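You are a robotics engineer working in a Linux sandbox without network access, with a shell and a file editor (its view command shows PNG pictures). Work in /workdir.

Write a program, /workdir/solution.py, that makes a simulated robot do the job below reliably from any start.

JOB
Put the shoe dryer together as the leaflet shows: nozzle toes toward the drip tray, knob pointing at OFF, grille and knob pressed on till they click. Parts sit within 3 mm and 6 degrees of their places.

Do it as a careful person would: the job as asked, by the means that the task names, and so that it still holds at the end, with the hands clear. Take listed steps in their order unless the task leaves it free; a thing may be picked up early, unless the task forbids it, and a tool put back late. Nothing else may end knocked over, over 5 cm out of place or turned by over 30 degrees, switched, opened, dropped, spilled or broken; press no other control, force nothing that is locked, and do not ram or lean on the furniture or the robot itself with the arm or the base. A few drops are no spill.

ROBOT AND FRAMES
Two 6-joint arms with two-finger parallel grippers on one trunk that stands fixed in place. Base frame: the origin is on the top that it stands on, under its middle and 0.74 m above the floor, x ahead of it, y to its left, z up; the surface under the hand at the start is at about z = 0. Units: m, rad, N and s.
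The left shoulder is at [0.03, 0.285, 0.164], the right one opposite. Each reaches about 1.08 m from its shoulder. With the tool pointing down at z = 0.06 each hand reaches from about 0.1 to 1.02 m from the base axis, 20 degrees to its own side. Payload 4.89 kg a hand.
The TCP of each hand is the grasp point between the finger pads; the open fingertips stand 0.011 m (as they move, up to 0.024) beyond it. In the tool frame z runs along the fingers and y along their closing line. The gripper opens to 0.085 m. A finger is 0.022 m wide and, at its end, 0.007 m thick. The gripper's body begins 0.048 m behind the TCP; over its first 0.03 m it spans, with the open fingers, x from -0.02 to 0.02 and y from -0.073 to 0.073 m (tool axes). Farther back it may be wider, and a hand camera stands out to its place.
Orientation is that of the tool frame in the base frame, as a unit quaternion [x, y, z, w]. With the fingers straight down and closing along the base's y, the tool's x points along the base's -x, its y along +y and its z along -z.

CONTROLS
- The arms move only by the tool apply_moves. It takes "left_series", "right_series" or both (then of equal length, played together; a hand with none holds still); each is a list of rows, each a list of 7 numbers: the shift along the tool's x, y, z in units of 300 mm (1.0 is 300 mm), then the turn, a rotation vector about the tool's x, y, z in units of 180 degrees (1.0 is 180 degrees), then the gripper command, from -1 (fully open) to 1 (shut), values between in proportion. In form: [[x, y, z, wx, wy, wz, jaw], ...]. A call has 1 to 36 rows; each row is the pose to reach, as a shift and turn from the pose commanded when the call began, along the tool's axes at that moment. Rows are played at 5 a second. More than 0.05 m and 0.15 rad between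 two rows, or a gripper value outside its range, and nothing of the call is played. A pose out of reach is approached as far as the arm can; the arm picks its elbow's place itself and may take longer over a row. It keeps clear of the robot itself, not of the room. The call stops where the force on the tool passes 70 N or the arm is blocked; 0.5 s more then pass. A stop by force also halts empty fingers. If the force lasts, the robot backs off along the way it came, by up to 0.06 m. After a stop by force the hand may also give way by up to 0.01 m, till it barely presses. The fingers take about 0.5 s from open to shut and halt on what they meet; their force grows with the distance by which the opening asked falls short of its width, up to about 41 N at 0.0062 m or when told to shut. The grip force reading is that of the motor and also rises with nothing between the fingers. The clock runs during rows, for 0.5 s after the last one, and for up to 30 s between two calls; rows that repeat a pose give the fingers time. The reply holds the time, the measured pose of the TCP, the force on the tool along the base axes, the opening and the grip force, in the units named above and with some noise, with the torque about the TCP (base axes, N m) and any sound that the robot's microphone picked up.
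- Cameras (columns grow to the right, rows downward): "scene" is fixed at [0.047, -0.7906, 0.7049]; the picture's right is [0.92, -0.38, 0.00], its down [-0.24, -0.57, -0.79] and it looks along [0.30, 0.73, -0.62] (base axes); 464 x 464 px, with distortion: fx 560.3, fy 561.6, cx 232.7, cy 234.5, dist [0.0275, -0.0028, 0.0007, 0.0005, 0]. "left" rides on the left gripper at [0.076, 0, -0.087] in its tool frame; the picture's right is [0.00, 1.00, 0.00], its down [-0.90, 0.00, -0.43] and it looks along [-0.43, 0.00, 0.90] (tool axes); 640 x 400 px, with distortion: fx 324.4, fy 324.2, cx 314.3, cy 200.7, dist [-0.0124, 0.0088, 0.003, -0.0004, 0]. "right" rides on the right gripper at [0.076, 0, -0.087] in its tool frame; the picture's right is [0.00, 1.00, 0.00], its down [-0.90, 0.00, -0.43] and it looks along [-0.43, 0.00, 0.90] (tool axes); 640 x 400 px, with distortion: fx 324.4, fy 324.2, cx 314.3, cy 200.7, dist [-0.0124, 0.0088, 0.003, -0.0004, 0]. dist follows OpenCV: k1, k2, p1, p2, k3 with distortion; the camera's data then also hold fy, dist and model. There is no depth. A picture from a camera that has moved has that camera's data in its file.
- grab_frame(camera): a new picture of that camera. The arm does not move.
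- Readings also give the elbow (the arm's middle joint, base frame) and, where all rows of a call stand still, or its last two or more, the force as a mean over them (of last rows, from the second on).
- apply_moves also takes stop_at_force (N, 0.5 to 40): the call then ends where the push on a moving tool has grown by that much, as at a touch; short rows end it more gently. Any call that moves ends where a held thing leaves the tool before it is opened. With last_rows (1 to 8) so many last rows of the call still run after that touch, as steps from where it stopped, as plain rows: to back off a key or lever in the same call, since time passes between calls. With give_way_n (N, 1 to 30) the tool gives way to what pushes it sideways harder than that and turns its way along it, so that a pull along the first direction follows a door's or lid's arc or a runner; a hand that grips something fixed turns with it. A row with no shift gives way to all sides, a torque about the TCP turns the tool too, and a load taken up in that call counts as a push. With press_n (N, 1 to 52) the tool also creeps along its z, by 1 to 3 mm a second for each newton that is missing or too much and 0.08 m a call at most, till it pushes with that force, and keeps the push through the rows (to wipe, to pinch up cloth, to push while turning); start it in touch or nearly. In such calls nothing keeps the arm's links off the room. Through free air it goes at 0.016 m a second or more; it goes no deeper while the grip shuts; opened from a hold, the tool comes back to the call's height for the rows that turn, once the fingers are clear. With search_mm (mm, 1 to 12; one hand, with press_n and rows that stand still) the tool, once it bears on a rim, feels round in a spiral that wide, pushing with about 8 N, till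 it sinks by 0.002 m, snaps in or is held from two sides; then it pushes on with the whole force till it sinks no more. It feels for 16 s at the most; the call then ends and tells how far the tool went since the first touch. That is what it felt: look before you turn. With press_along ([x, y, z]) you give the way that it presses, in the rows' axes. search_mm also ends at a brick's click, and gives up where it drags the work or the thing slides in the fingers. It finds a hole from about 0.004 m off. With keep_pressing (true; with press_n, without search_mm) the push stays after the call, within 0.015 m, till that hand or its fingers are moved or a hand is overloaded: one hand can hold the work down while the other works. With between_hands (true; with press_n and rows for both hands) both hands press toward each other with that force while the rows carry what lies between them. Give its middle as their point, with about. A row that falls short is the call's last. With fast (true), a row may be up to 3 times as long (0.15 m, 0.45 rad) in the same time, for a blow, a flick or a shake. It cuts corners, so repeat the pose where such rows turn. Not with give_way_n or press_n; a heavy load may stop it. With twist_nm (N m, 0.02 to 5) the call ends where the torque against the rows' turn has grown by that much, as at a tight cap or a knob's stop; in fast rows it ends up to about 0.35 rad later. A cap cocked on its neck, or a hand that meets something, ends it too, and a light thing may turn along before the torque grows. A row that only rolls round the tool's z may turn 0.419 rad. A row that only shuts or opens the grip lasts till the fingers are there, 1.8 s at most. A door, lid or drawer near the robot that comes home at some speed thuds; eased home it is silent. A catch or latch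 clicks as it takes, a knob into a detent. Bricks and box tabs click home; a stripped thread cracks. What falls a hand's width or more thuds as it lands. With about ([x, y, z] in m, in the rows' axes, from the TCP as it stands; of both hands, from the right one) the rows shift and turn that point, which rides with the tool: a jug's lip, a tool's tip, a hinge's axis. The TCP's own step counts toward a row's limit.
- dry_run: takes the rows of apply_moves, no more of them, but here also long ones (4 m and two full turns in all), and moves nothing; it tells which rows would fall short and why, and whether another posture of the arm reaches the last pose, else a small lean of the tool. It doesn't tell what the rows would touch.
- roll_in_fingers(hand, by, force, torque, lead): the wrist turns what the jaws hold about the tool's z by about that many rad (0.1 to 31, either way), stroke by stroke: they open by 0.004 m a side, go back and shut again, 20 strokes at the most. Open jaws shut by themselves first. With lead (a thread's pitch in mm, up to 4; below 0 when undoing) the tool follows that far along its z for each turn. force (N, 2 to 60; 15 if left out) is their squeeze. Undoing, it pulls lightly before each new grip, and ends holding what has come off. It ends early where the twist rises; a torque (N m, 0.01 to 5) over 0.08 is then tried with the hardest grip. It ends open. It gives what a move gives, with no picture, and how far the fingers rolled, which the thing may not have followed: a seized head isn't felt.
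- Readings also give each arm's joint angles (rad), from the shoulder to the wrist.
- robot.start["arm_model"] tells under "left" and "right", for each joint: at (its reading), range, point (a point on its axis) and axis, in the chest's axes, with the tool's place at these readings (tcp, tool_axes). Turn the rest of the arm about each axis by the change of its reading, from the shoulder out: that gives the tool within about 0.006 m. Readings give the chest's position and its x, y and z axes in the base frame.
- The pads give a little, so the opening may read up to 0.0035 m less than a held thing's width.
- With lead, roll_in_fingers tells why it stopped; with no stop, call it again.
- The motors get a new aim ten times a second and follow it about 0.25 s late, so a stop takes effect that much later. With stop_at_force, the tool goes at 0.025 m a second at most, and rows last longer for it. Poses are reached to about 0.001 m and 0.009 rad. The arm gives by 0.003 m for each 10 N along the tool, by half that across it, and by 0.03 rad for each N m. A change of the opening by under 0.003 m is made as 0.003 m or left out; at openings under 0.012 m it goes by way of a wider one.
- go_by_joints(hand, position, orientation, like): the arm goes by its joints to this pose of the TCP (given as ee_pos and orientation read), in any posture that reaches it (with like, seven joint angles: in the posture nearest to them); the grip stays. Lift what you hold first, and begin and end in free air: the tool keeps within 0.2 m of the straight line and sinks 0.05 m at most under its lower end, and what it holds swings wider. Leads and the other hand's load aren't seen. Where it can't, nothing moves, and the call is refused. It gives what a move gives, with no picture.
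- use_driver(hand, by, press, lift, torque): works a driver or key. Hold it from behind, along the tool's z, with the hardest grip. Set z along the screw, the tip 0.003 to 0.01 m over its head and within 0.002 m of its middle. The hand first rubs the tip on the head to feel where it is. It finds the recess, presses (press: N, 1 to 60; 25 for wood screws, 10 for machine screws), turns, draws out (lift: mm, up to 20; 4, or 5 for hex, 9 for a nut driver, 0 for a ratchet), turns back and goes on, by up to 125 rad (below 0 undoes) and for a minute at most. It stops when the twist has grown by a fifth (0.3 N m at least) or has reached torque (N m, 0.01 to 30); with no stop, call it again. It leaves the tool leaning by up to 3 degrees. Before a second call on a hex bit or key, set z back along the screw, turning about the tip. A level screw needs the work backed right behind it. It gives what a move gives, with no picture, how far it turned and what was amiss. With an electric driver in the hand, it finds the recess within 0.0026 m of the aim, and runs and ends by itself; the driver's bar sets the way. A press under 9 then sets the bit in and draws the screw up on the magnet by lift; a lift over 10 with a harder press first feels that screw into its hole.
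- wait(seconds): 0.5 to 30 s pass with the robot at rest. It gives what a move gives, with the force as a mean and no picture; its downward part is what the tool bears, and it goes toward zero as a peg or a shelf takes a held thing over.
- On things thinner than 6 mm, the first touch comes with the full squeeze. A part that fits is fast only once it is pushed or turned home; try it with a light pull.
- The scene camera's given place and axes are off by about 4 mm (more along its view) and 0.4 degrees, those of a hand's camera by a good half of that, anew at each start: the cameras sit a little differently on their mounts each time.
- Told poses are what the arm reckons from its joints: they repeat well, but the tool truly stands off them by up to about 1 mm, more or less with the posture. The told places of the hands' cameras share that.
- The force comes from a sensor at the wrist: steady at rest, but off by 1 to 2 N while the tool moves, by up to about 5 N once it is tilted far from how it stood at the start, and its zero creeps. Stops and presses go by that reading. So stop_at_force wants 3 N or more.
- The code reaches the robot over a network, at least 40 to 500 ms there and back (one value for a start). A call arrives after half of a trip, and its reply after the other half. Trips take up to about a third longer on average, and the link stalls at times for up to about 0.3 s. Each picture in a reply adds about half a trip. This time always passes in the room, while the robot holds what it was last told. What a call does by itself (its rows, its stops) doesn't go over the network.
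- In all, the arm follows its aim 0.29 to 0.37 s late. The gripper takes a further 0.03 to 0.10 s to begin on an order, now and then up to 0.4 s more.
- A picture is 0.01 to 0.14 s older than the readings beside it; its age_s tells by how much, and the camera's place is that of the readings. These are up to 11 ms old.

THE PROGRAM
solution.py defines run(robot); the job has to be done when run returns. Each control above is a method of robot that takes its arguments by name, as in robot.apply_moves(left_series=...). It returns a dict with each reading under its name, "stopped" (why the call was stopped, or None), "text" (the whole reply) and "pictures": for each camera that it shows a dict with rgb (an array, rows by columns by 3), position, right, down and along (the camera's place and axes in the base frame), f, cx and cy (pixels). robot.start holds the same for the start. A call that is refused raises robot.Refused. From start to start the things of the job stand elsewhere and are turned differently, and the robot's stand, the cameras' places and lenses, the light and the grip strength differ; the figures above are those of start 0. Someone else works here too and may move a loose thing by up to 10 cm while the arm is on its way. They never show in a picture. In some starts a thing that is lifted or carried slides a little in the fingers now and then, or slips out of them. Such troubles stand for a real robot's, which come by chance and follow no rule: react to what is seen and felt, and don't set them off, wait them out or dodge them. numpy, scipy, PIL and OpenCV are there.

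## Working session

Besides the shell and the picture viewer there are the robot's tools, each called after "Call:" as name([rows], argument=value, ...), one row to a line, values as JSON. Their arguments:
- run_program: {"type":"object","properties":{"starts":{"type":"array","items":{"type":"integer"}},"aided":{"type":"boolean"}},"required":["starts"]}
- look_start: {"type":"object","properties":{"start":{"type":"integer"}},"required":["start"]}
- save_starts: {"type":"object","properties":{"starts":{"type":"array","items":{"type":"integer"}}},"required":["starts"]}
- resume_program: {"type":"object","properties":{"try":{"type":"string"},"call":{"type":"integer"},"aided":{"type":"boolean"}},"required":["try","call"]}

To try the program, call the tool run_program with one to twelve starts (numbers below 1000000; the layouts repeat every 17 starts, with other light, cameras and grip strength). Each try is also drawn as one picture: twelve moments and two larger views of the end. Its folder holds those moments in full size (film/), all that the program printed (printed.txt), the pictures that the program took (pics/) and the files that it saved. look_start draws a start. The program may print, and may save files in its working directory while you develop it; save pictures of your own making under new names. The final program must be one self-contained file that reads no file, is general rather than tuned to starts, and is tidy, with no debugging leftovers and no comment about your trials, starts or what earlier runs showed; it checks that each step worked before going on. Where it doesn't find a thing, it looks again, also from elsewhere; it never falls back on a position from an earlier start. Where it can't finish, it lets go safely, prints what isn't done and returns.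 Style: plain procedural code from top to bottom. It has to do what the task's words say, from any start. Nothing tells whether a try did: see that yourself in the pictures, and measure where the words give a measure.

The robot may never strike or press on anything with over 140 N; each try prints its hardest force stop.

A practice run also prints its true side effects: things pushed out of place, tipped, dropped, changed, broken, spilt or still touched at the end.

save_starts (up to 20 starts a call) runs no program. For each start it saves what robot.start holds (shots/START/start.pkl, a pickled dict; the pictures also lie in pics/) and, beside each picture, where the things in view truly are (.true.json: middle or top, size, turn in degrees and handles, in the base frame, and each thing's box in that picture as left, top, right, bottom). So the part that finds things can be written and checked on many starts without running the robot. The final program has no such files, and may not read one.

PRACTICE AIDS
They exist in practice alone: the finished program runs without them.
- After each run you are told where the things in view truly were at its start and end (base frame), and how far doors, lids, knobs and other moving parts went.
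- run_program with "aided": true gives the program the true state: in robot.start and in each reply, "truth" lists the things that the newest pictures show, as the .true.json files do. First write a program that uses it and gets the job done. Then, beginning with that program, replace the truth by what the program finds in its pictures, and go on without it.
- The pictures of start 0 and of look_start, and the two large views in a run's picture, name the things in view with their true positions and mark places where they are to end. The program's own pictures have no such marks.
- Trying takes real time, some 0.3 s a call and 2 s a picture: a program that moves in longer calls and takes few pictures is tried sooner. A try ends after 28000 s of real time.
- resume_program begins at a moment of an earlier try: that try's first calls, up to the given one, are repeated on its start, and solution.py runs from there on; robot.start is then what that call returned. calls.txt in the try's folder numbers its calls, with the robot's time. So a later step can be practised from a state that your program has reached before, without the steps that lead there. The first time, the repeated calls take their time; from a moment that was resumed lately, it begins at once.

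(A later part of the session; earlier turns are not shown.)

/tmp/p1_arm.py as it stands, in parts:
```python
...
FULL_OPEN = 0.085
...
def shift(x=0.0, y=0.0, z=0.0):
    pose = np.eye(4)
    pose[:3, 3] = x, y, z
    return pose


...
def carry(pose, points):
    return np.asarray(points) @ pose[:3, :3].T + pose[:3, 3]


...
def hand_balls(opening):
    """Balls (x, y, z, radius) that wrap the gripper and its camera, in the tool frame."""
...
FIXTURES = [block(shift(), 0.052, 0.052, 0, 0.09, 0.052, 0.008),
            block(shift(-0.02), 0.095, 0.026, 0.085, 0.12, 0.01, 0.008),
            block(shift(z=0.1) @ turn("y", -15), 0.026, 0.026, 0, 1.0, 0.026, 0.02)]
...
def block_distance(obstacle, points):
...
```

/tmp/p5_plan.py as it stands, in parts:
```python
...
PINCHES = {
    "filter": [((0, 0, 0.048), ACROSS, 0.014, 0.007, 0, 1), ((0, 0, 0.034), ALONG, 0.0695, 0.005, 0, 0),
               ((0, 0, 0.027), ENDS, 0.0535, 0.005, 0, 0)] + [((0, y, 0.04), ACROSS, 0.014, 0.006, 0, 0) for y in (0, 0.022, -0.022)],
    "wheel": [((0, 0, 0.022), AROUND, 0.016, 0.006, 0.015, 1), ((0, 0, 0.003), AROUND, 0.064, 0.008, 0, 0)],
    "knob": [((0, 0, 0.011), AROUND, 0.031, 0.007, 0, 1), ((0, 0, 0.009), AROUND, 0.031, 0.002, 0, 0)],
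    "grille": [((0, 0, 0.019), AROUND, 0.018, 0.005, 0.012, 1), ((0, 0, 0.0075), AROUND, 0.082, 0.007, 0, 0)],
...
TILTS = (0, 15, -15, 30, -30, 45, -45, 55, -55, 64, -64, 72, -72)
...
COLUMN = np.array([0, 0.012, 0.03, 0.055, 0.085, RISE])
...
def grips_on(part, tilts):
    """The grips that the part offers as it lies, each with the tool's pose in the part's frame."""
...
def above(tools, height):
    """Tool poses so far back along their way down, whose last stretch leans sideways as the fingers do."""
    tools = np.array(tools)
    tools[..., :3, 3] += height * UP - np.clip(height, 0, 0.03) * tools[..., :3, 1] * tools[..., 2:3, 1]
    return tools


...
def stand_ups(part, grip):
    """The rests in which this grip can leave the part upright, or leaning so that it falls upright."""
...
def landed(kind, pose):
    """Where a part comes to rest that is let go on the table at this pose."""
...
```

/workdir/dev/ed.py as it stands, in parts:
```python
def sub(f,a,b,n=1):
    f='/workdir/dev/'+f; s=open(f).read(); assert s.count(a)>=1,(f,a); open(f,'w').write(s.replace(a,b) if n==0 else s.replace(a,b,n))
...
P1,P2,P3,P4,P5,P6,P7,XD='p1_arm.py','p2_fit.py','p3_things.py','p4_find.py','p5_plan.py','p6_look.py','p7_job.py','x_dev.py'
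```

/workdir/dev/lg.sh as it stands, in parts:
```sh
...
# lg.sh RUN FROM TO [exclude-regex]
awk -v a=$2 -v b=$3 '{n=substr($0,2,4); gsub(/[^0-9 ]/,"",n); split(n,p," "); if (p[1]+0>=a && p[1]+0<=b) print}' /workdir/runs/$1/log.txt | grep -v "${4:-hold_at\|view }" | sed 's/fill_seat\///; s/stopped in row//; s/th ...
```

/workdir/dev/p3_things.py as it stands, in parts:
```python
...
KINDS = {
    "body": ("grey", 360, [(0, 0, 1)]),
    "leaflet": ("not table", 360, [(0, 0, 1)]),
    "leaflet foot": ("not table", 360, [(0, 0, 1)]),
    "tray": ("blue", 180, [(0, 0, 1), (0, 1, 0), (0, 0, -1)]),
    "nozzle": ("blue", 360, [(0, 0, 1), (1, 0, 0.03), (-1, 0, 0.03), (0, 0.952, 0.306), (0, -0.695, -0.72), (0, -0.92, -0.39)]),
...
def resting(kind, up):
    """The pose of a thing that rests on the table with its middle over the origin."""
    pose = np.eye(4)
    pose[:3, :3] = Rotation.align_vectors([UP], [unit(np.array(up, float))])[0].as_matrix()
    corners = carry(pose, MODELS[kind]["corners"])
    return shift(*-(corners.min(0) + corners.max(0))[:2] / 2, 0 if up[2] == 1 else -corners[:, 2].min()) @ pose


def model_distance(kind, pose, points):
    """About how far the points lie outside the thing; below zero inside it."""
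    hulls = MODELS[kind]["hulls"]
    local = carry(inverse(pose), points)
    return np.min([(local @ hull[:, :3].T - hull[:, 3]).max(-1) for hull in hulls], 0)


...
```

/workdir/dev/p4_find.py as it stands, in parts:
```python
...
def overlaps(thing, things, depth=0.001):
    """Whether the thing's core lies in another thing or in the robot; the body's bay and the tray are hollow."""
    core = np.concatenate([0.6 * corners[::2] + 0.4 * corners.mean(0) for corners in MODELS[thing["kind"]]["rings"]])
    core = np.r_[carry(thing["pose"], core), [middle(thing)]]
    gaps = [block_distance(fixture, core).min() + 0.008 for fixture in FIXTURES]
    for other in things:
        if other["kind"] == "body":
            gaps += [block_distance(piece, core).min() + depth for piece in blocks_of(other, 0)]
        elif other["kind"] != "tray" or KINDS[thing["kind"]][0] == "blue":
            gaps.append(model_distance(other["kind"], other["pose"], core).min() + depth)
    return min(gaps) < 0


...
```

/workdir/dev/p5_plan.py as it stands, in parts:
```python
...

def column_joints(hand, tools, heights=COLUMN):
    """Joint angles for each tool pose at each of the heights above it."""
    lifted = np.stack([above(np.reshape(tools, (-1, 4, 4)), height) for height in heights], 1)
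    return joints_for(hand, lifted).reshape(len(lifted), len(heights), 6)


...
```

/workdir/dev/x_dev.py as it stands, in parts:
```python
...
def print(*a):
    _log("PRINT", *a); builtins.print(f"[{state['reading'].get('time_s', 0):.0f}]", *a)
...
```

```bash
cd /workdir; cat dev/ed.py; cat dev/vlib.py; cat dev/mk_tray.py dev/t_tray.py; grep -n "def hand_balls" -A28 dev/p1_arm.py; for f in runs/02[0-6]_*/log.txt; do grep -H -A60 " take .* goal .*" $f | grep " take \|closely" | awk '/ take /{t=$0; next} /closely/{if (t!="" && t !~ /tilt 0.0 (left|right) tilt 0/) print substr(t,1,175) "\n      -> " substr($0,30,110); t=""}'; done | sed 's/runs\///; s/\/log.txt//' | head -120
```

```text
def sub(f,a,b,n=1):
    f='/workdir/dev/'+f; s=open(f).read(); assert s.count(a)>=1,(f,a); open(f,'w').write(s.replace(a,b) if n==0 else s.replace(a,b,n))
def cut(f,a,b,new):
    f='/workdir/dev/'+f; s=open(f).read(); i=s.index(a); j=s.index(b,i) if b else len(s); open(f,'w').write(s[:i]+new+s[j:])
P1,P2,P3,P4,P5,P6,P7,XD='p1_arm.py','p2_fit.py','p3_things.py','p4_find.py','p5_plan.py','p6_look.py','p7_job.py','x_dev.py'
import pickle,glob,time,sys
for f in [f[:-3].split('/')[-1] for f in sorted(glob.glob('/workdir/dev/p[0-9]_*.py'))]: exec(open(f'/workdir/dev/{f}.py').read())
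def reset(): state.update({'mount':{},'told mount':{},'calibrated':set(),'held':{},'balks':{'left':[],'right':[]},'table tint':{},'views':[],'right edge':.66,'far wall':.69,'left wall':.54})
def load(path):
    d=pickle.load(open(path,'rb')); reset(); V=[]
    for c in d['pics']:
        state['reading']=c['reading']; v=make_view(c['hand'],c); v.update(tag=c['tag'],rgb=c['rgb'],truth=c['truth'],reading=c['reading']); V.append(v)
    return V,d['truth']
def loadpk(path):
    c=pickle.load(open(path,'rb')); h=c['hand']; r=dict(pickle.load(open('/workdir/shots/0/start.pkl','rb')))
    for k in('ee_pos','orientation','grip_width','joint angles'): r[h+'_'+k]=c[k]
    r[OTHER[h]+'_joint angles']=[-2.5,-.5,0,1,1,1.5,0]
    state['reading']=r; v=make_view(h,c); v['rgb']=c['rgb']; v['tag']=path.split('/')[-1]; return v
KIND={'dryer body':'body','fan wheel':'wheel','charcoal filter':'filter','drip tray':'tray','air tube':'tube','shoe nozzle':'nozzle','fan grille':'grille','timer knob':'knob','dryer leaflet':'leaflet'}
def true_pose(t):
    k=KIND[t['name']]; P=shift(*t['centre'][:2])@turn('z',t['yaw'])
    if k=='body': P=P@shift(y=.03)
    if k=='nozzle': P=P@shift(y=.014)
    if k=='filter' and t['tilt']: P=P@shift(z=.007)@turn('y',90)@shift(z=-.027)
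    return P
def draw(view,found,scale=3,size=None,gam=.7):
    px=found['pixels']; lo=np.maximum(px.min(0)-12,0).astype(int); hi=np.minimum(px.max(0)+12,[639,399]).astype(int)
    if size: scale=size/max(hi-lo)
    im=(255*(view['rgb'][lo[1]:hi[1],lo[0]:hi[0],::-1]/255.)**gam).astype('u1'); im=cv2.resize(im,None,fx=scale,fy=scale,interpolation=cv2.INTER_CUBIC)
    for p,g in zip(px,found['good']):
        cv2.circle(im,tuple(map(int,np.round(((p-lo+.5)*scale-.5)*16))),14,(0,255,0) if g else (0,0,255),-1,cv2.LINE_AA,4)
    if size: o=np.zeros((size,size,3),'u1'); o[:im.shape[0],:im.shape[1]]=im[:size,:size]; im=o
    return im
def sheet(ims,cols,name='a'):
    H=max(i.shape[0] for i in ims);W=max(i.shape[1] for i in ims)
    o=np.zeros((H*((len(ims)+cols-1)//cols),W*cols,3),np.uint8)
    for k,i in enumerate(ims): o[k//cols*H:k//cols*H+i.shape[0],k%cols*W:k%cols*W+i.shape[1]]=i
    cv2.imwrite('/workdir/pics/'+name+'.png',o)
def measure(make,par,obs,spread,sig=None,rounds=3,spans=(7,4,3),fixed=()):
    """obs: list of [views,pose]; fits dims in par (dict, mm)"""
    keys=[k for k in par if k not in fixed]; p0=dict(par); anchors=[o[1] for o in obs]
    for it in range(rounds):
        m=make({k:v/1000 for k,v in par.items()}); dm=[make({j:(v+(.05 if j==k else 0))/1000 for j,v in par.items()}) for k in keys]
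        A=np.diag([1/(sig or 3)**2]*len(keys)); b=A@np.array([p0[k]-par[k] for k in keys]); res=[]
        for o,an in zip(obs,anchors):
            r=fit_model(o[0],m,o[1],spread,spans=spans,anchor=an); r=fit_model(o[0],m,r['pose'],spread,spans=(3,),anchor=an); o[1]=r['pose']; res.append(r)
            Js,Jp,w,y=[],[],[],[]
            for f in r['each']:
                if not f: continue
                e=f['edge']; t=(np.linalg.norm(f['local']-m['from'][e],axis=1)/np.linalg.norm(m['to'][e]-m['from'][e],axis=1))[:,None]
                Js.append(np.stack([(((d['from'][e]*(1-t)+d['to'][e]*t-f['local'])@o[1][:3,:3].T)*f['slope'][:,:3]).sum(1)/.05 for d in dm],1)); Jp.append(f['slope']); w.append(f['weight']); y.append(f['place'])
            if not Js: continue
            Js,Jp,w,y=map(np.concatenate,(Js,Jp,w,y)); Pr=np.diag(1/np.square(spread)); Hp=np.linalg.inv(Jp.T@(Jp*w[:,None])+Pr); C=Js.T@(Jp*w[:,None])
            A+=Js.T@(Js*w[:,None])-C@Hp@C.T; b+=Js.T@(w*y)-C@Hp@(Jp.T@(w*y)-Pr@difference(o[1],an))
        d=np.linalg.solve(A,b)
        for k,x in zip(keys,d): par[k]+=x
    sd=np.sqrt(np.diag(np.linalg.inv(A)))
    print(' '.join(f'{k}={par[k]:.2f}({s:.2f})' for k,s in zip(keys,sd)),'support',np.mean([r['support'] for r in res]).round(2))
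    return res
_cp=camera_pose
def camera_pose(view): return view['camera'] if 'camera' in view else _cp(view)
RUNS=['007_start0','007_start9','007_start13']+[f'008_start{k}' for k in(1,2,3,4,5,6,7,8,10,11,12,16)]
def cached():
    C=pickle.load(open('/workdir/dev/cache.pkl','rb'))
    for V,T in C.values():
        for v in V: v['image']=cv2.GaussianBlur(np.asarray(v['rgb'],np.float32),(0,0),.6); v['load']=[]
    return C
import copy
def recs(run): return pickle.load(open(f'/workdir/runs/{run}/rec.pkl','rb'))
def rview(c):
    """restores state and gives the view of a record"""
    state.clear(); state.update(copy.deepcopy(c['state'])); state['reading']=c['reading']
    rgb=cv2.imdecode(np.frombuffer(c['png'],'u1'),1)[...,::-1]; v=make_view(c['hand'],dict(c,rgb=rgb)); v.update(rgb=rgb,tag=c['tag'],truth=c['truth'])
    held=state['held'].get(c['hand'])
    if held: v['load']=[{'kind':held['kind'],'pose':v['tool']@held['in hand']}]
    return v
def overlay(view,kind,pose,size=400,others=()):
    f=edge_profiles(view,MODELS[kind],pose,others,3)
    if f is None: return np.zeros((size,size,3),'u1')
    f['good']=((np.abs(f['offsets'])<1.3)&(f['merit']>.25)).any(1); return draw(view,f,size=size)
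def full(v,items,k=1.3):
    """items: (kind,pose,others)"""
    im=(255*(v['rgb'][...,::-1]/255.)**.75).astype('u1').copy(); im=cv2.resize(im,None,fx=k,fy=k,interpolation=cv2.INTER_CUBIC)
    for kind,pose,others in items:
        f=edge_profiles(v,MODELS[kind],pose,others,3)
        if f:
            good=((np.abs(f['offsets'])<1.3)&(f['merit']>.25)).any(1)
            for p,g in zip(f['pixels'],good): cv2.circle(im,tuple(map(int,np.round(((p+.5)*k-.5)*16))),14,(0,255,0) if g else (0,0,255),-1,cv2.LINE_AA,4)
    return im
exec(open('/workdir/dev/vlib.py').read())
import os
D=[]
for d in sorted(glob.glob('/workdir/runs/0[12]*/rec.pkl')):
    run=d.split('/')[-2]
    if run<'017': continue
    try: R=recs(run)
    except Exception as e: print(run,e); continue
    seq=None
    for k,c in enumerate(R):
        h=c['state'].get('held',{}).get(c['hand'])
        if h and h['kind']=='tray' and c.get('truth'):
            if c['tag'].endswith('note_grip'): seq=[]; D.append((run,seq))
            if seq is not None and (c['tag'].split('/')[-1] in('note_grip','sight','feel_in')): seq.append((k,c))
pickle.dump(D,open('/workdir/dev/tray.pkl','wb')); print(len(D),sum(len(s) for r,s in D))
exec(open('/workdir/dev/vlib.py').read())
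D=pickle.load(open('/workdir/dev/tray.pkl','rb'))
E=[]
for run,seq in D:
    out=[]
    for n,(k,c) in enumerate(seq):
        v=rview(c); h=v['hand']; take_view=lambda hand: v
        t=[t for t in c['truth'] if 'tray' in t['name']]
        if n==0:
            part=state['held'][h]; b=part['in hand']
            try: note_grip(h)
            except Trouble as e: out.append('GRIP '+str(e)); break
        else:
            state['held'][h]=part
            try: measure_held(h,v)
            except Trouble as e: out.append('TROUBLE '+str(e)[9:20])
        if not t: continue
        t=t[0]; P=v['tool']@part['in hand']; C=carry(P,MODELS['tray']['corners'])
        e=(carry(P,MODELS['tray']['middle'])-t['centre'])*1000; e[:2]=P[:2,:2].T@e[:2]; e[2]+=.5
        lo=(C[:,2].min()-t['foot_top_z'][0])*1000; hi=(C[:,2].max()-t['foot_top_z'][1])*1000+1
        E.append([e[0],e[1],e[2],lo,hi,n==0])
        if n==0 or max(abs(e[0])*1.5,abs(lo),abs(hi))>2.5: out.append(f"{k}{c['tag'].split('/')[-1][0]}:x{e[0]:.1f},lo{lo:.0f},hi{hi:.0f},t{t['tilt']}")
    if len(sys.argv)>1 and (len(out)>1 or 'GRIP' in out[0] or abs(E[-1][0])>1.5): print(run,len(seq),' '.join(out[:9]))
E=np.array(E); 
for g in (1,0):
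    F=np.abs(E[(E[:,5]==g)&(np.abs(E[:,0])<20)]); print('grip' if g else 'held',len(F),'mean',F[:,:5].mean(0).round(2),'p90',np.percentile(F[:,:5],90,0).round(2),'max',F[:,:5].max(0).round(1))
147:def hand_balls(opening):
148-    """Balls (x, y, z, radius) that wrap the gripper and its camera, in the tool frame."""
149-    half, tip = opening / 2, tip_reach(opening)
150-    balls = [(0, 0, -0.125, 0.043), (0, 0, -0.098, 0.042), (0.055, 0, -0.113, 0.016)]
151-    for side in (1, -1):
152-        balls += [(0.084, 0.008 * side, -0.099, 0.026), (0, 0.016 * side, -0.068, 0.021),
153-                  (-0.044, 0.011 * side, -0.088, 0.018), (-0.044, 0.011 * side, -0.115, 0.018),
154-                  (0, side * (0.04 + 0.28 * half), -0.088, 0.021), (0, side * (0.025 + 0.7 * half), -0.064, 0.02)]
155-        for x in (-0.0072, 0.0, 0.0072):
156-            balls += [(x, side * (half + 0.0037), tip - back, 0.0039) for back in (0.0039, 0.011, 0.022)]
157-        for x in (-0.004, 0.004):
158-            balls += [(x, side * (half + 0.009), tip - back, 0.006) for back in (0.012, 0.022, 0.033)]
159-            balls += [(2.5 * x, side * (half + out), tip - 0.05, 0.01) for out in (0.007, 0.022)]
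160-    return np.array(balls)
161-
162-
163-def joints_now(hand):
164-    return np.delete(np.array(state["reading"][hand + "_joint angles"], float), 2)
165-
166-
167-def tool_now(hand):
168-    pose = shift(*state["reading"][hand + "_ee_pos"])
169-    pose[:3, :3] = Rotation.from_quat(state["reading"][hand + "_orientation"]).as_matrix()
170-    return pose
171-
172-
173-def opening_now(hand):
174-    return float(np.clip(state["reading"][hand + "_grip_width"], 0, FULL_OPEN))
175-
021_start50-[217  423.1]  ! take the knob does not come up
      ->   478.9]   closely nozzle 3 [371.9, -158.5, 23.2] yaw 86.8 tilt 72.3 up 0.30 worth 0.50 [ 423. -161.   25.] TR
021_start55:[ 44   83.7]  take filter [184.9, 382.5, 0.0] yaw 90.3 tilt 0.0 right tilt -15 width 0.014 open 0.038 score 0.0284 goal [540.0, 321.0, 0.0] yaw -30.0 
      ->   159.0]   closely filter 3 [287.2, 330.4, 6.6] yaw -12.2 tilt 89.1 up 0.02 worth 0.95 [310. 344.   7.] TRUE [
021_start55:[193  408.8]  take grille [228.8, -416.9, 0.0] yaw 1.3 tilt 0.0 right tilt 30 width 0.018 open 0.042 score 0.0277 goal [360.0, -549.0, 0.0] yaw -90.0 
      ->   460.8]   closely grille 3 [360.1, -560.0, -0.0] yaw -3.7 tilt 0.0 up 1.00 worth 0.97 [ 360. -560.   11.] TRU
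021_start66-[440  879.8]  ! take the tray is not in the fingers
      ->   914.3]   closely tray 3 [542.6, -548.7, 21.9] yaw -179.7 tilt 11.0 up -0.98 worth 0.92 [ 543. -547.   12.] T
021_start66:[455  914.3]  take tray [542.6, -548.7, 21.9] yaw -179.7 tilt 11.0 right tilt 15 width 0.045 open 0.069 score 0.0202 goal [420.0, -549.0, 20.8] yaw -0
      ->   978.4]   closely tray 3 [470.4, -540.4, 0.0] yaw -33.3 tilt 0.0 up 1.00 worth 0.82 [ 470. -540.   10.] TRUE 
021_start68-[136  302.7]  ! take the filter is not in the fingers
      ->   344.3]   closely filter 3 [598.0, 246.0, 6.9] yaw 20.2 tilt 89.8 up 0.00 worth 0.91 [596. 219.   7.] TRUE [5
021_start69-[123  240.3]  ! take the knob is not in the fingers
      ->   270.0]   closely knob 3 [328.5, -512.9, -0.0] yaw -127.3 tilt 0.0 up 1.00 worth 0.98 [ 329. -513.    9.] TRU
024_start50:[366  763.0]  take tube [30.4, 157.6, 0.0] yaw 162.6 tilt 0.0 right tilt 15 width 0.036 open 0.060 score 0.0278 goal [150.0, 89.0, 0.0] yaw 150.0 tilt
      ->   819.0]   closely tube 3 [149.5, 88.5, 0.0] yaw -30.3 tilt 0.0 up 1.00 worth 0.93 [150.  89.  48.] TRUE [149.
024_start55:[ 52  112.2]  take filter [184.4, 382.5, 0.0] yaw 91.0 tilt 0.0 right tilt -15 width 0.014 open 0.038 score 0.0284 goal [540.0, 321.0, 0.0] yaw -30.0 
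      ->   160.3]   closely filter 3 [539.2, 321.5, -0.0] yaw -29.8 tilt 0.0 up 1.00 worth 0.87 [539. 322.  27.] TRUE [
024_start55-[164  317.4]  ! take the grille is not in the fingers
      ->   352.5]   closely grille 3 [297.3, -457.1, -0.0] yaw 51.0 tilt 0.0 up 1.00 worth 0.97 [ 297. -457.   11.] TRU
024_start55:[179  352.5]  take grille [297.3, -457.1, -0.0] yaw 51.0 tilt 0.0 right tilt 15 width 0.018 open 0.042 score 0.0290 goal [360.0, -549.0, 0.0] yaw 90.0
      ->   404.0]   closely grille 3 [360.8, -548.6, -0.0] yaw 92.7 tilt 0.0 up 1.00 worth 0.96 [ 361. -549.   11.] TRU
024_start62-[ 86  210.1]  ! take the wheel is not in the fingers
      ->   249.4]   closely wheel 3 [159.8, -565.7, 0.0] yaw -46.7 tilt 0.0 up 1.00 worth 0.98 [ 160. -566.   13.] TRUE
024_start62:[101  249.4]  take wheel [159.8, -565.7, 0.0] yaw -46.7 tilt 0.0 right tilt -15 width 0.016 open 0.040 score 0.0281 goal [360.0, -551.0, 0.0] yaw 120.
      ->   305.9]   closely wheel 3 [360.9, -551.7, -0.0] yaw 114.2 tilt 0.0 up 1.00 worth 0.98 [ 361. -552.   13.] TRU
024_start62:[181  411.2]  take grille [180.1, -355.3, -0.0] yaw -15.9 tilt 0.0 right tilt 30 width 0.018 open 0.042 score 0.0280 goal [390.0, -461.0, 0.0] yaw -90
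      ->   468.2]   closely grille 3 [389.8, -461.9, -0.0] yaw -21.8 tilt 0.0 up 1.00 worth 0.94 [ 390. -462.   11.] TR
024_start68:[261  570.9]  take tube [69.1, 117.3, 0.0] yaw 55.2 tilt 0.0 right tilt 15 width 0.036 open 0.060 score 0.0276 goal [120.0, 109.0, 0.0] yaw 150.0 tilt
      ->   631.4]   closely tube 3 [119.7, 109.4, 0.0] yaw -29.5 tilt 0.0 up 1.00 worth 0.94 [120. 109.  48.] TRUE [120
024_start68:[367  804.2]  take nozzle [305.0, 290.4, 18.8] yaw 55.2 tilt 88.7 left tilt 0 width 0.052 open 0.076 score -0.0142 goal [396.5, 359.0, 6.2] yaw 150.0 
      ->   869.4]   closely nozzle 3 [392.7, 345.7, -0.0] yaw 160.3 tilt 0.0 up 1.00 worth 0.96 [397. 359.  49.] TRUE [
024_start70:[ 96  213.7]  take knob [209.0, -418.3, -0.0] yaw 8.2 tilt 0.0 left tilt -15 width 0.031 open 0.055 score 0.0201 goal [450.0, -399.0, 0.0] yaw 30.0 ti
      ->   291.3]   closely knob 3 [446.3, -399.6, -0.0] yaw 30.2 tilt 0.0 up 1.00 worth 0.98 [ 446. -400.    9.] TRUE 
024_start70:[161  378.5]  take grille [116.0, -292.5, -0.0] yaw 1.8 tilt 0.0 right tilt 30 width 0.018 open 0.042 score 0.0288 goal [510.0, -399.0, 0.0] yaw -120.
      ->   449.7]   closely grille 3 [510.7, -398.7, -0.0] yaw -101.3 tilt 0.0 up 1.00 worth 0.96 [ 511. -399.   11.] T
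024_start70:[318  713.9]  take tube [150.7, 322.7, 0.0] yaw 80.3 tilt 0.0 right tilt -15 width 0.036 open 0.060 score 0.0279 goal [300.0, 201.0, 0.0] yaw -30.0 ti
      ->   779.5]   closely tube 3 [299.5, 201.6, -0.0] yaw 150.4 tilt 0.0 up 1.00 worth 0.95 [299. 202.  47.] TRUE [29
024_start71:[ 79  181.6]  take wheel [74.9, -283.2, 0.0] yaw 1.8 tilt 0.0 right tilt 30 width 0.016 open 0.040 score 0.0281 goal [510.0, -371.0, 0.0] yaw 180.0 ti
      ->   240.7]   closely wheel 3 [509.8, -371.5, 0.0] yaw -49.9 tilt 0.0 up 1.00 worth 0.99 [ 510. -372.   13.] TRUE
024_start71-[137  301.3]  ! take the knob is not in the fingers
      ->   338.1]   closely knob 3 [197.3, -308.7, 0.0] yaw -34.5 tilt 0.0 up 1.00 worth 0.96 [ 197. -309.    9.] TRUE 
024_start72:[ 58  139.0]  take filter [184.1, 382.0, -0.0] yaw 90.4 tilt 0.0 right tilt -15 width 0.014 open 0.038 score 0.0284 goal [540.0, 321.0, 0.0] yaw -30.0
      ->   193.4]   closely filter 3 [539.4, 320.8, -0.0] yaw 150.2 tilt 0.0 up 1.00 worth 0.84 [539. 321.  27.] TRUE [
024_start72:[161  321.7]  take grille [228.4, -416.9, 0.0] yaw 9.0 tilt 0.0 right tilt 30 width 0.018 open 0.042 score 0.0277 goal [360.0, -549.0, 0.0] yaw -90.0 
      ->   366.0]   closely grille 3 [360.6, -549.1, -0.0] yaw -82.6 tilt 0.0 up 1.00 worth 0.96 [ 361. -549.   11.] TR
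024_start74:[ 87  219.1]  take wheel [36.5, -280.7, -0.0] yaw -6.9 tilt 0.0 right tilt 30 width 0.016 open 0.040 score 0.0288 goal [480.0, -399.0, 0.0] yaw -150.0
      ->   276.2]   closely wheel 3 [480.0, -398.4, -0.0] yaw -80.0 tilt 0.0 up 1.00 worth 0.96 [ 480. -398.   13.] TRU
024_start75:[109  258.6]  take knob [243.8, -508.6, -0.0] yaw 77.9 tilt 0.0 right tilt 15 width 0.031 open 0.055 score 0.0236 goal [390.0, -549.0, 0.0] yaw 30.0 t
      ->   317.0]   closely knob 3 [390.5, -548.7, -0.0] yaw 38.1 tilt 0.0 up 1.00 worth 0.98 [ 390. -549.    9.] TRUE 
024_start75:[163  371.0]  take grille [202.5, -408.3, -0.0] yaw 1.1 tilt 0.0 right tilt 30 width 0.018 open 0.042 score 0.0283 goal [450.0, -549.0, 0.0] yaw -60.0
      ->   422.4]   closely grille 3 [450.7, -548.9, -0.0] yaw -26.7 tilt 0.0 up 1.00 worth 0.97 [ 451. -549.   11.] TR
025_start3:[ 70  161.8]  take tray [220.9, -68.5, 19.0] yaw -95.0 tilt 12.9 right tilt 0 width 0.003 open 0.027 score 0.0201 goal [570.0, -431.0, 0.0] yaw 120.0 t
      ->  226.5]   closely tray 3 [570.1, -430.7, 0.0] yaw 120.2 tilt 0.0 up 1.00 worth 0.84 [ 570. -431.   10.] TRUE [
025_start5-[ 65  162.3]  ! take the tray is not in the fingers
      ->  198.0]   closely tray 3 [240.4, 384.5, 0.0] yaw 104.8 tilt 0.0 up 1.00 worth 0.84 [240. 384.  10.] TRUE [240.
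025_start6-[109  279.3]  ! take the tray is not in the fingers
      ->  311.0]   closely tray 3 [321.4, -174.2, 0.0] yaw 175.4 tilt 0.0 up 1.00 worth 0.80 [ 321. -174.   10.] TRUE [
026_start50-[114  258.2]  ! take the knob is not in the fingers
      ->   307.0]   closely knob 3 [319.9, -299.6, -0.0] yaw -168.6 tilt 0.0 up 1.00 worth 0.99 [ 320. -300.    9.] TRU
026_start50:[282  588.0]  take tube [30.9, 157.4, -0.0] yaw 163.2 tilt 0.0 right tilt 15 width 0.036 open 0.060 score 0.0278 goal [150.0, 89.0, 0.0] yaw 150.0 til
      ->   643.5]   closely tube 3 [150.3, 89.3, -0.0] yaw -30.0 tilt 0.0 up 1.00 worth 0.97 [150.  89.  47.] TRUE [150
026_start77:[ 46   96.0]  take filter [24.3, 201.9, -0.0] yaw 75.7 tilt 0.0 left tilt -30 width 0.014 open 0.038 score 0.0175 goal [570.0, 419.0, 0.0] yaw -120.0 
      ->   164.7]   closely filter 3 [570.3, 419.5, -0.0] yaw -120.1 tilt 0.0 up 1.00 worth 0.92 [570. 419.  27.] TRUE 
026_start77-[156  331.7]  ! take the grille is not in the fingers
      ->   366.8]   closely grille 3 [247.4, -333.9, -0.0] yaw -43.3 tilt 0.0 up 1.00 worth 0.96 [ 247. -334.   11.] TR
026_start79:[ 69  147.9]  take wheel [165.0, -505.9, -0.0] yaw 0.5 tilt 0.0 right tilt 30 width 0.016 open 0.040 score 0.0278 goal [360.0, -549.0, 0.0] yaw -30.0 
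      ->   201.2]   closely wheel 3 [360.1, -548.9, -0.0] yaw 98.6 tilt 0.0 up 1.00 worth 0.96 [ 360. -549.   13.] TRUE
026_start79:[150  302.0]  take grille [179.5, -355.0, 0.0] yaw 2.9 tilt 0.0 right tilt 30 width 0.018 open 0.042 score 0.0280 goal [390.0, -459.0, 0.0] yaw -90.0 
      ->   357.4]   closely grille 3 [389.7, -459.0, -0.0] yaw -66.0 tilt 0.0 up 1.00 worth 0.96 [ 390. -459.   11.] TR
026_start80:[ 52  139.6]  take filter [137.4, 216.7, 5.5] yaw 71.8 tilt 89.2 right tilt 15 width 0.0535 open 0.077 score 0.0123 goal [423.2, 439.0, 7.0] yaw 0.0 t
      ->   237.0]   closely filter 3 [476.8, 439.0, 6.1] yaw 46.0 tilt 89.3 up 0.01 worth 0.98 [450. 439.   6.] TRUE [4
026_start80:[ 81  237.0]  take filter [476.8, 439.0, 6.1] yaw 46.0 tilt 89.3 left tilt 15 width 0.0535 open 0.077 score 0.0230 goal [523.4, 415.8, 7.0] yaw -60.0 
      ->   302.9]   closely filter 3 [523.7, 416.4, 6.7] yaw -17.0 tilt 89.5 up 0.01 worth 0.92 [510. 439.   7.] TRUE [
026_start80-[114  324.5]  ! take the filter is not in the fingers
      ->   377.2]   closely filter 3 [605.3, 385.6, 7.3] yaw -151.2 tilt 90.0 up 0.00 worth 0.98 [592. 409.   7.] TRUE 
026_start80:[130  377.2]  take filter [605.3, 385.6, 7.3] yaw -151.2 tilt 90.0 left tilt -30 width 0.0695 open 0.085 score -0.0092 goal [570.0, 439.0, 0.0] yaw 0.
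      ->   453.2]   closely filter 3 [568.9, 431.9, -0.0] yaw -0.6 tilt 0.0 up 1.00 worth 0.95 [569. 432.  27.] TRUE [5
026_start82:[100  221.8]  take knob [260.5, -456.1, -0.0] yaw -65.5 tilt 0.0 right tilt 15 width 0.031 open 0.055 score 0.0235 goal [390.0, -459.0, 0.0] yaw -120.
      ->   277.6]   closely knob 3 [390.3, -459.8, -0.0] yaw -120.3 tilt 0.0 up 1.00 worth 0.96 [ 390. -460.    9.] TRU
026_start83:[145  331.6]  take grille [147.7, -305.8, -0.0] yaw 0.3 tilt 0.0 right tilt 30 width 0.018 open 0.042 score 0.0279 goal [390.0, -491.0, 0.0] yaw -120.
      ->   400.6]   closely grille 3 [390.9, -491.7, 0.0] yaw -80.8 tilt 0.0 up 1.00 worth 0.96 [ 391. -492.   12.] TRU
026_start84-[111  208.7]  ! take the knob is not in the fingers
      ->   247.9]   closely knob 3 [260.9, -343.2, 0.0] yaw -159.3 tilt 0.0 up 1.00 worth 1.00 [ 261. -343.    9.] TRUE
026_start84-[289  501.0]  ! take the tube is not in the fingers
      ->   531.9]   closely tube 3 [19.2, 145.6, 26.7] yaw -177.0 tilt 89.9 up -0.00 worth 0.91 [ 17. 193.  27.] TRUE [
026_start84:[304  531.9]  take tube [19.2, 145.6, 26.7] yaw -177.0 tilt 89.9 right tilt 15 width 0.036 open 0.060 score 0.0007 goal [155.1, 80.2, 6.7] yaw -150.0 
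      ->   604.2]   closely tube 3 [155.3, 79.6, 0.0] yaw 30.3 tilt 0.0 up 1.00 worth 0.88 [155.  80.  48.] TRUE [155.0
026_start85:[262  623.2]  take tube [69.6, 116.7, -0.0] yaw 54.9 tilt 0.0 right tilt 15 width 0.036 open 0.060 score 0.0276 goal [120.0, 109.0, 0.0] yaw 150.0 til
      ->   687.8]   closely tube 3 [120.8, 108.6, -0.0] yaw -29.6 tilt 0.0 up 1.00 worth 0.89 [121. 109.  47.] TRUE [12
026_start86:[ 93  174.0]  take knob [199.9, -381.2, -0.0] yaw -5.3 tilt 0.0 right tilt 30 width 0.031 open 0.055 score 0.0185 goal [390.0, -451.0, 0.0] yaw -90.0 
      ->   221.5]   closely knob 3 [390.1, -451.0, -0.0] yaw -90.4 tilt 0.0 up 1.00 worth 0.98 [ 390. -451.    9.] TRUE
026_start86:[357  639.5]  take nozzle [276.4, -227.0, 18.4] yaw 116.9 tilt 88.0 right tilt -30 width 0.052 open 0.076 score 0.0170 goal [336.7, -255.1, 2.5] yaw 1
      ->   694.2]   closely nozzle 3 [362.1, -278.9, 17.6] yaw 132.2 tilt 87.7 up 0.04 worth 0.92 [ 342. -232.   19.] T
026_start86:[383  694.2]  take nozzle [362.1, -278.9, 17.6] yaw 132.2 tilt 87.7 right tilt -15 width 0.052 open 0.076 score 0.0085 goal [341.8, -255.1, 4.7] yaw 1
      ->   749.3]   closely nozzle 3 [267.6, -266.1, 55.4] yaw 10.1 tilt 43.5 up -0.72 worth 0.87 [ 260. -223.   30.] T
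026_start86:[408  749.3]  take nozzle [267.6, -266.1, 55.4] yaw 10.1 tilt 43.5 right tilt -45 width 0.052 open 0.076 score -0.0001 goal [378.9, -226.9, 18.6] yaw 
      ->   803.4]   closely nozzle 3 [378.3, -226.6, 18.0] yaw -9.6 tilt 88.0 up 0.04 worth 0.91 [ 329. -241.   20.] TR
026_start86:[433  803.4]  take nozzle [378.3, -226.6, 18.0] yaw -9.6 tilt 88.0 right tilt -15 width 0.052 open 0.076 score 0.0083 goal [341.8, -226.9, 4.7] yaw 0.
      ->   859.7]   closely nozzle 3 [361.7, -256.7, 24.7] yaw -1.7 tilt 72.7 up 0.30 worth 0.97 [ 360. -308.   26.] TR
026_start86:[458  859.7]  take nozzle [361.7, -256.7, 24.7] yaw -1.7 tilt 72.7 right tilt -30 width 0.041 open 0.065 score 0.0233 goal [380.0, -301.0, 3.6] yaw -9
      ->   928.1]   closely nozzle 3 [272.4, -173.3, 35.1] yaw 65.0 tilt 65.9 up -0.41 worth 0.86 [ 227. -152.   28.] T
```

```bash
cd /workdir; export OMP_NUM_THREADS=1 OPENBLAS_NUM_THREADS=1; mkdir -p dev/bak26; cp dev/p?_*.py dev/bak26/; cat > dev/e.py <<'EOF'
exec(open('/workdir/dev/ed.py').read())
sub(P4,"gaps = [block_distance(fixture, core).min() + 0.008 for fixture in FIXTURES]","gaps = [block_distance((*fixture[:3], 0.0), core).min() + 0.004 for fixture in FIXTURES]")
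sub(P5,'''def column_joints(hand, tools, heights=COLUMN):''','''def backing(kind, pose, tool, opening):
    """How far the opened hand has to draw back along its fingers before it can rise without catching the part."""
    balls = hand_balls(opening)
    for back in (0, 0.02, 0.035):
        points = np.array([carry(above(tool @ shift(z=-back), height), balls[:, :3]) for height in np.arange(0.015, 0.11, 0.01)])
        if (model_distance(kind, pose, points) > balls[:, 3] + 0.001).all():
            return back
    return 0.05


def column_joints(hand, tools, heights=COLUMN):''')
EOF
python dev/e.py; cat > dev/t2.py <<'EOF'
exec(open('/workdir/dev/vlib.py').read())
from collections import Counter
for kind in PINCHES:
    for up in KINDS[kind][2]:
        part={'kind':kind,'pose':resting(kind,up)}
        G=grips_on(part,TILTS); c=Counter(); c2=Counter()
        for g in G:
            b=backing(kind,part['pose'],part['pose']@g['tool'],min(g['width']+.011,FULL_OPEN))
            c[(g['width'],b)]+=1
            for rest in stand_ups(part,g):
                c2[(g['width'],backing(kind,landed(kind,rest),rest@g['tool'],min(g['width']+.012,FULL_OPEN)))]+=1
        print(kind,up,'pick',dict(c),'\n      standup',dict(c2))
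EOF
python dev/t2.py; cat dev/t_dplan.py
```

```text
filter (0, 0, 1) pick {(0.014, 0): 104, (0.0695, 0): 26} 
      standup {(0.014, 0): 104, (0.0695, 0): 26}
filter (1, 0, 0) pick {(0.0695, 0): 14, (0.0535, 0): 14} 
      standup {(0.0695, 0): 6}
filter (0, 1, 0) pick {(0.014, 0): 102, (0.0535, 0): 26} 
      standup {(0.014, 0): 48}
wheel (0, 0, 1) pick {(0.016, 0): 216, (0.064, 0): 72} 
      standup {(0.016, 0): 216, (0.064, 0): 72}
wheel (0.48, 0, -0.88) pick {(0.064, 0): 130} 
      standup {(0.064, 0): 170}
knob (0, 0, 1) pick {(0.031, 0): 528} 
      standup {(0.031, 0): 528}
knob (1, 0, 0) pick {(0.031, 0): 108} 
      standup {(0.031, 0): 500}
knob (0, 0, -1) pick {(0.031, 0): 384} 
      standup {}
grille (0, 0, 1) pick {(0.018, 0): 216, (0.082, 0): 168} 
      standup {(0.018, 0): 216, (0.082, 0): 168}
grille (0.39, 0, -0.92) pick {(0.082, 0): 118} 
      standup {(0.082, 0): 108}
tray (0, 0, 1) pick {(0.003, 0): 68, (0.045, 0): 90} 
      standup {(0.003, 0): 68, (0.045, 0): 90}
tray (0, 1, 0) pick {(0.021, 0): 64} 
      standup {}
tray (0, 0, -1) pick {(0.045, 0): 78} 
      standup {}
tube (0, 0, 1) pick {(0.036, 0): 144, (0.052, 0): 114, (0.036, 0.02): 12} 
      standup {(0.036, 0): 152, (0.052, 0): 114, (0.036, 0.02): 4}
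tube (1, 0, 0) pick {(0.052, 0): 118} 
      standup {(0.052, 0): 244, (0.052, 0.02): 6}
tube (0, 1, 0) pick {(0.036, 0): 162} 
      standup {(0.036, 0): 324, (0.036, 0.02): 12}
tube (0, 0, -1) pick {(0.036, 0): 172, (0.052, 0): 120} 
      standup {}
nozzle (0, 0, 1) pick {(0.041, 0): 24, (0.039, 0): 14, (0.039, 0.02): 6, (0.036, 0): 10, (0.036, 0.02): 4, (0.052, 0.035): 24} 
      standup {(0.041, 0): 24, (0.039, 0): 14, (0.039, 0.02): 6, (0.036, 0): 10, (0.036, 0.02): 4, (0.052, 0.035): 24}
nozzle (1, 0, 0.03) pick {(0.052, 0): 36} 
      standup {(0.052, 0.035): 22, (0.052, 0.05): 18}
nozzle (-1, 0, 0.03) pick {(0.052, 0): 36} 
      standup {(0.052, 0.035): 22, (0.052, 0.05): 18}
nozzle (0, 0.952, 0.306) pick {(0.041, 0): 20, (0.039, 0): 24, (0.036, 0): 20} 
      standup {(0.041, 0): 60, (0.039, 0): 52, (0.036, 0): 30, (0.036, 0.02): 6}
nozzle (0, -0.695, -0.72) pick {(0.041, 0): 14, (0.039, 0): 26, (0.036, 0): 26, (0.052, 0): 52} 
      standup {(0.041, 0.02): 12, (0.041, 0): 12, (0.039, 0.02): 24, (0.036, 0.02): 16, (0.036, 0.035): 8}
nozzle (0, -0.92, -0.39) pick {(0.041, 0): 16, (0.041, 0.02): 2, (0.039, 0): 22, (0.036, 0): 20} 
      standup {(0.041, 0.02): 10, (0.041, 0): 28, (0.039, 0.02): 22, (0.036, 0.02): 10, (0.036, 0.035): 4}
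exec(open('/workdir/dev/t_tumble.py').read().split("if __name__")[0])
def chain(p,seat,most=5):
    out=[]
    for it in range(most):
        if plan_fitting(p,seat): return out+['FIT']
        h=plan_help(p,seat)
        if not h: return out+['STUCK']
        q,pl=h; T=q['pose']@pl['tool']
        if 'way' in pl: out.append(f"[drag {pl['hand'][0]} {np.round(pl['way'][:2]*100)} t{np.degrees(np.arccos(min(1,-T[2,2]))):.0f}]"); q['pose']=shift(*pl['way'])@q['pose']; continue
        out.append(f"[{'' if q is p else q['kind']+' '}{pl['hand'][0]} w{pl['width']*1000:.0f} o{pl['opening']*1000:.0f} t{pl['tilt']} side{np.degrees(np.arcsin(T[2,1])):.0f} ->{np.degrees(np.arccos(np.clip(pl['goal'][2,2],-1,1))):.0f}]"); q['pose']=landed(q['kind'],pl['goal'])
    return out+['LOOP']
if __name__=='__main__':
  for i in [int(a) for a in sys.argv[2:]] or range(int(sys.argv[1]),len(D),2):
    d=D[i]; k=d['kind']; rview(d['far'][0]); t0=time.time()
    state['unknown']=[]; pose=G[i]; c=shift(*MODELS[k]['middle'])
    if k=='filter' and pose[2,2]<0: pose=pose@c@turn('y',180)@inverse(c)
    if abs(pose[2,2])>(.96 if k=='knob' else .998): pose=levelled(k,pose)
    p={'kind':k,'pose':pose}; state['things'].append(p)
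    n=[j for j,s in enumerate(SEATS) if s[0]==k][0]
    print(i,k,d['truth']['tilt'],' '.join(chain(p,seat_pose(n))),f'{time.time()-t0:.0f}s',flush=True)
```

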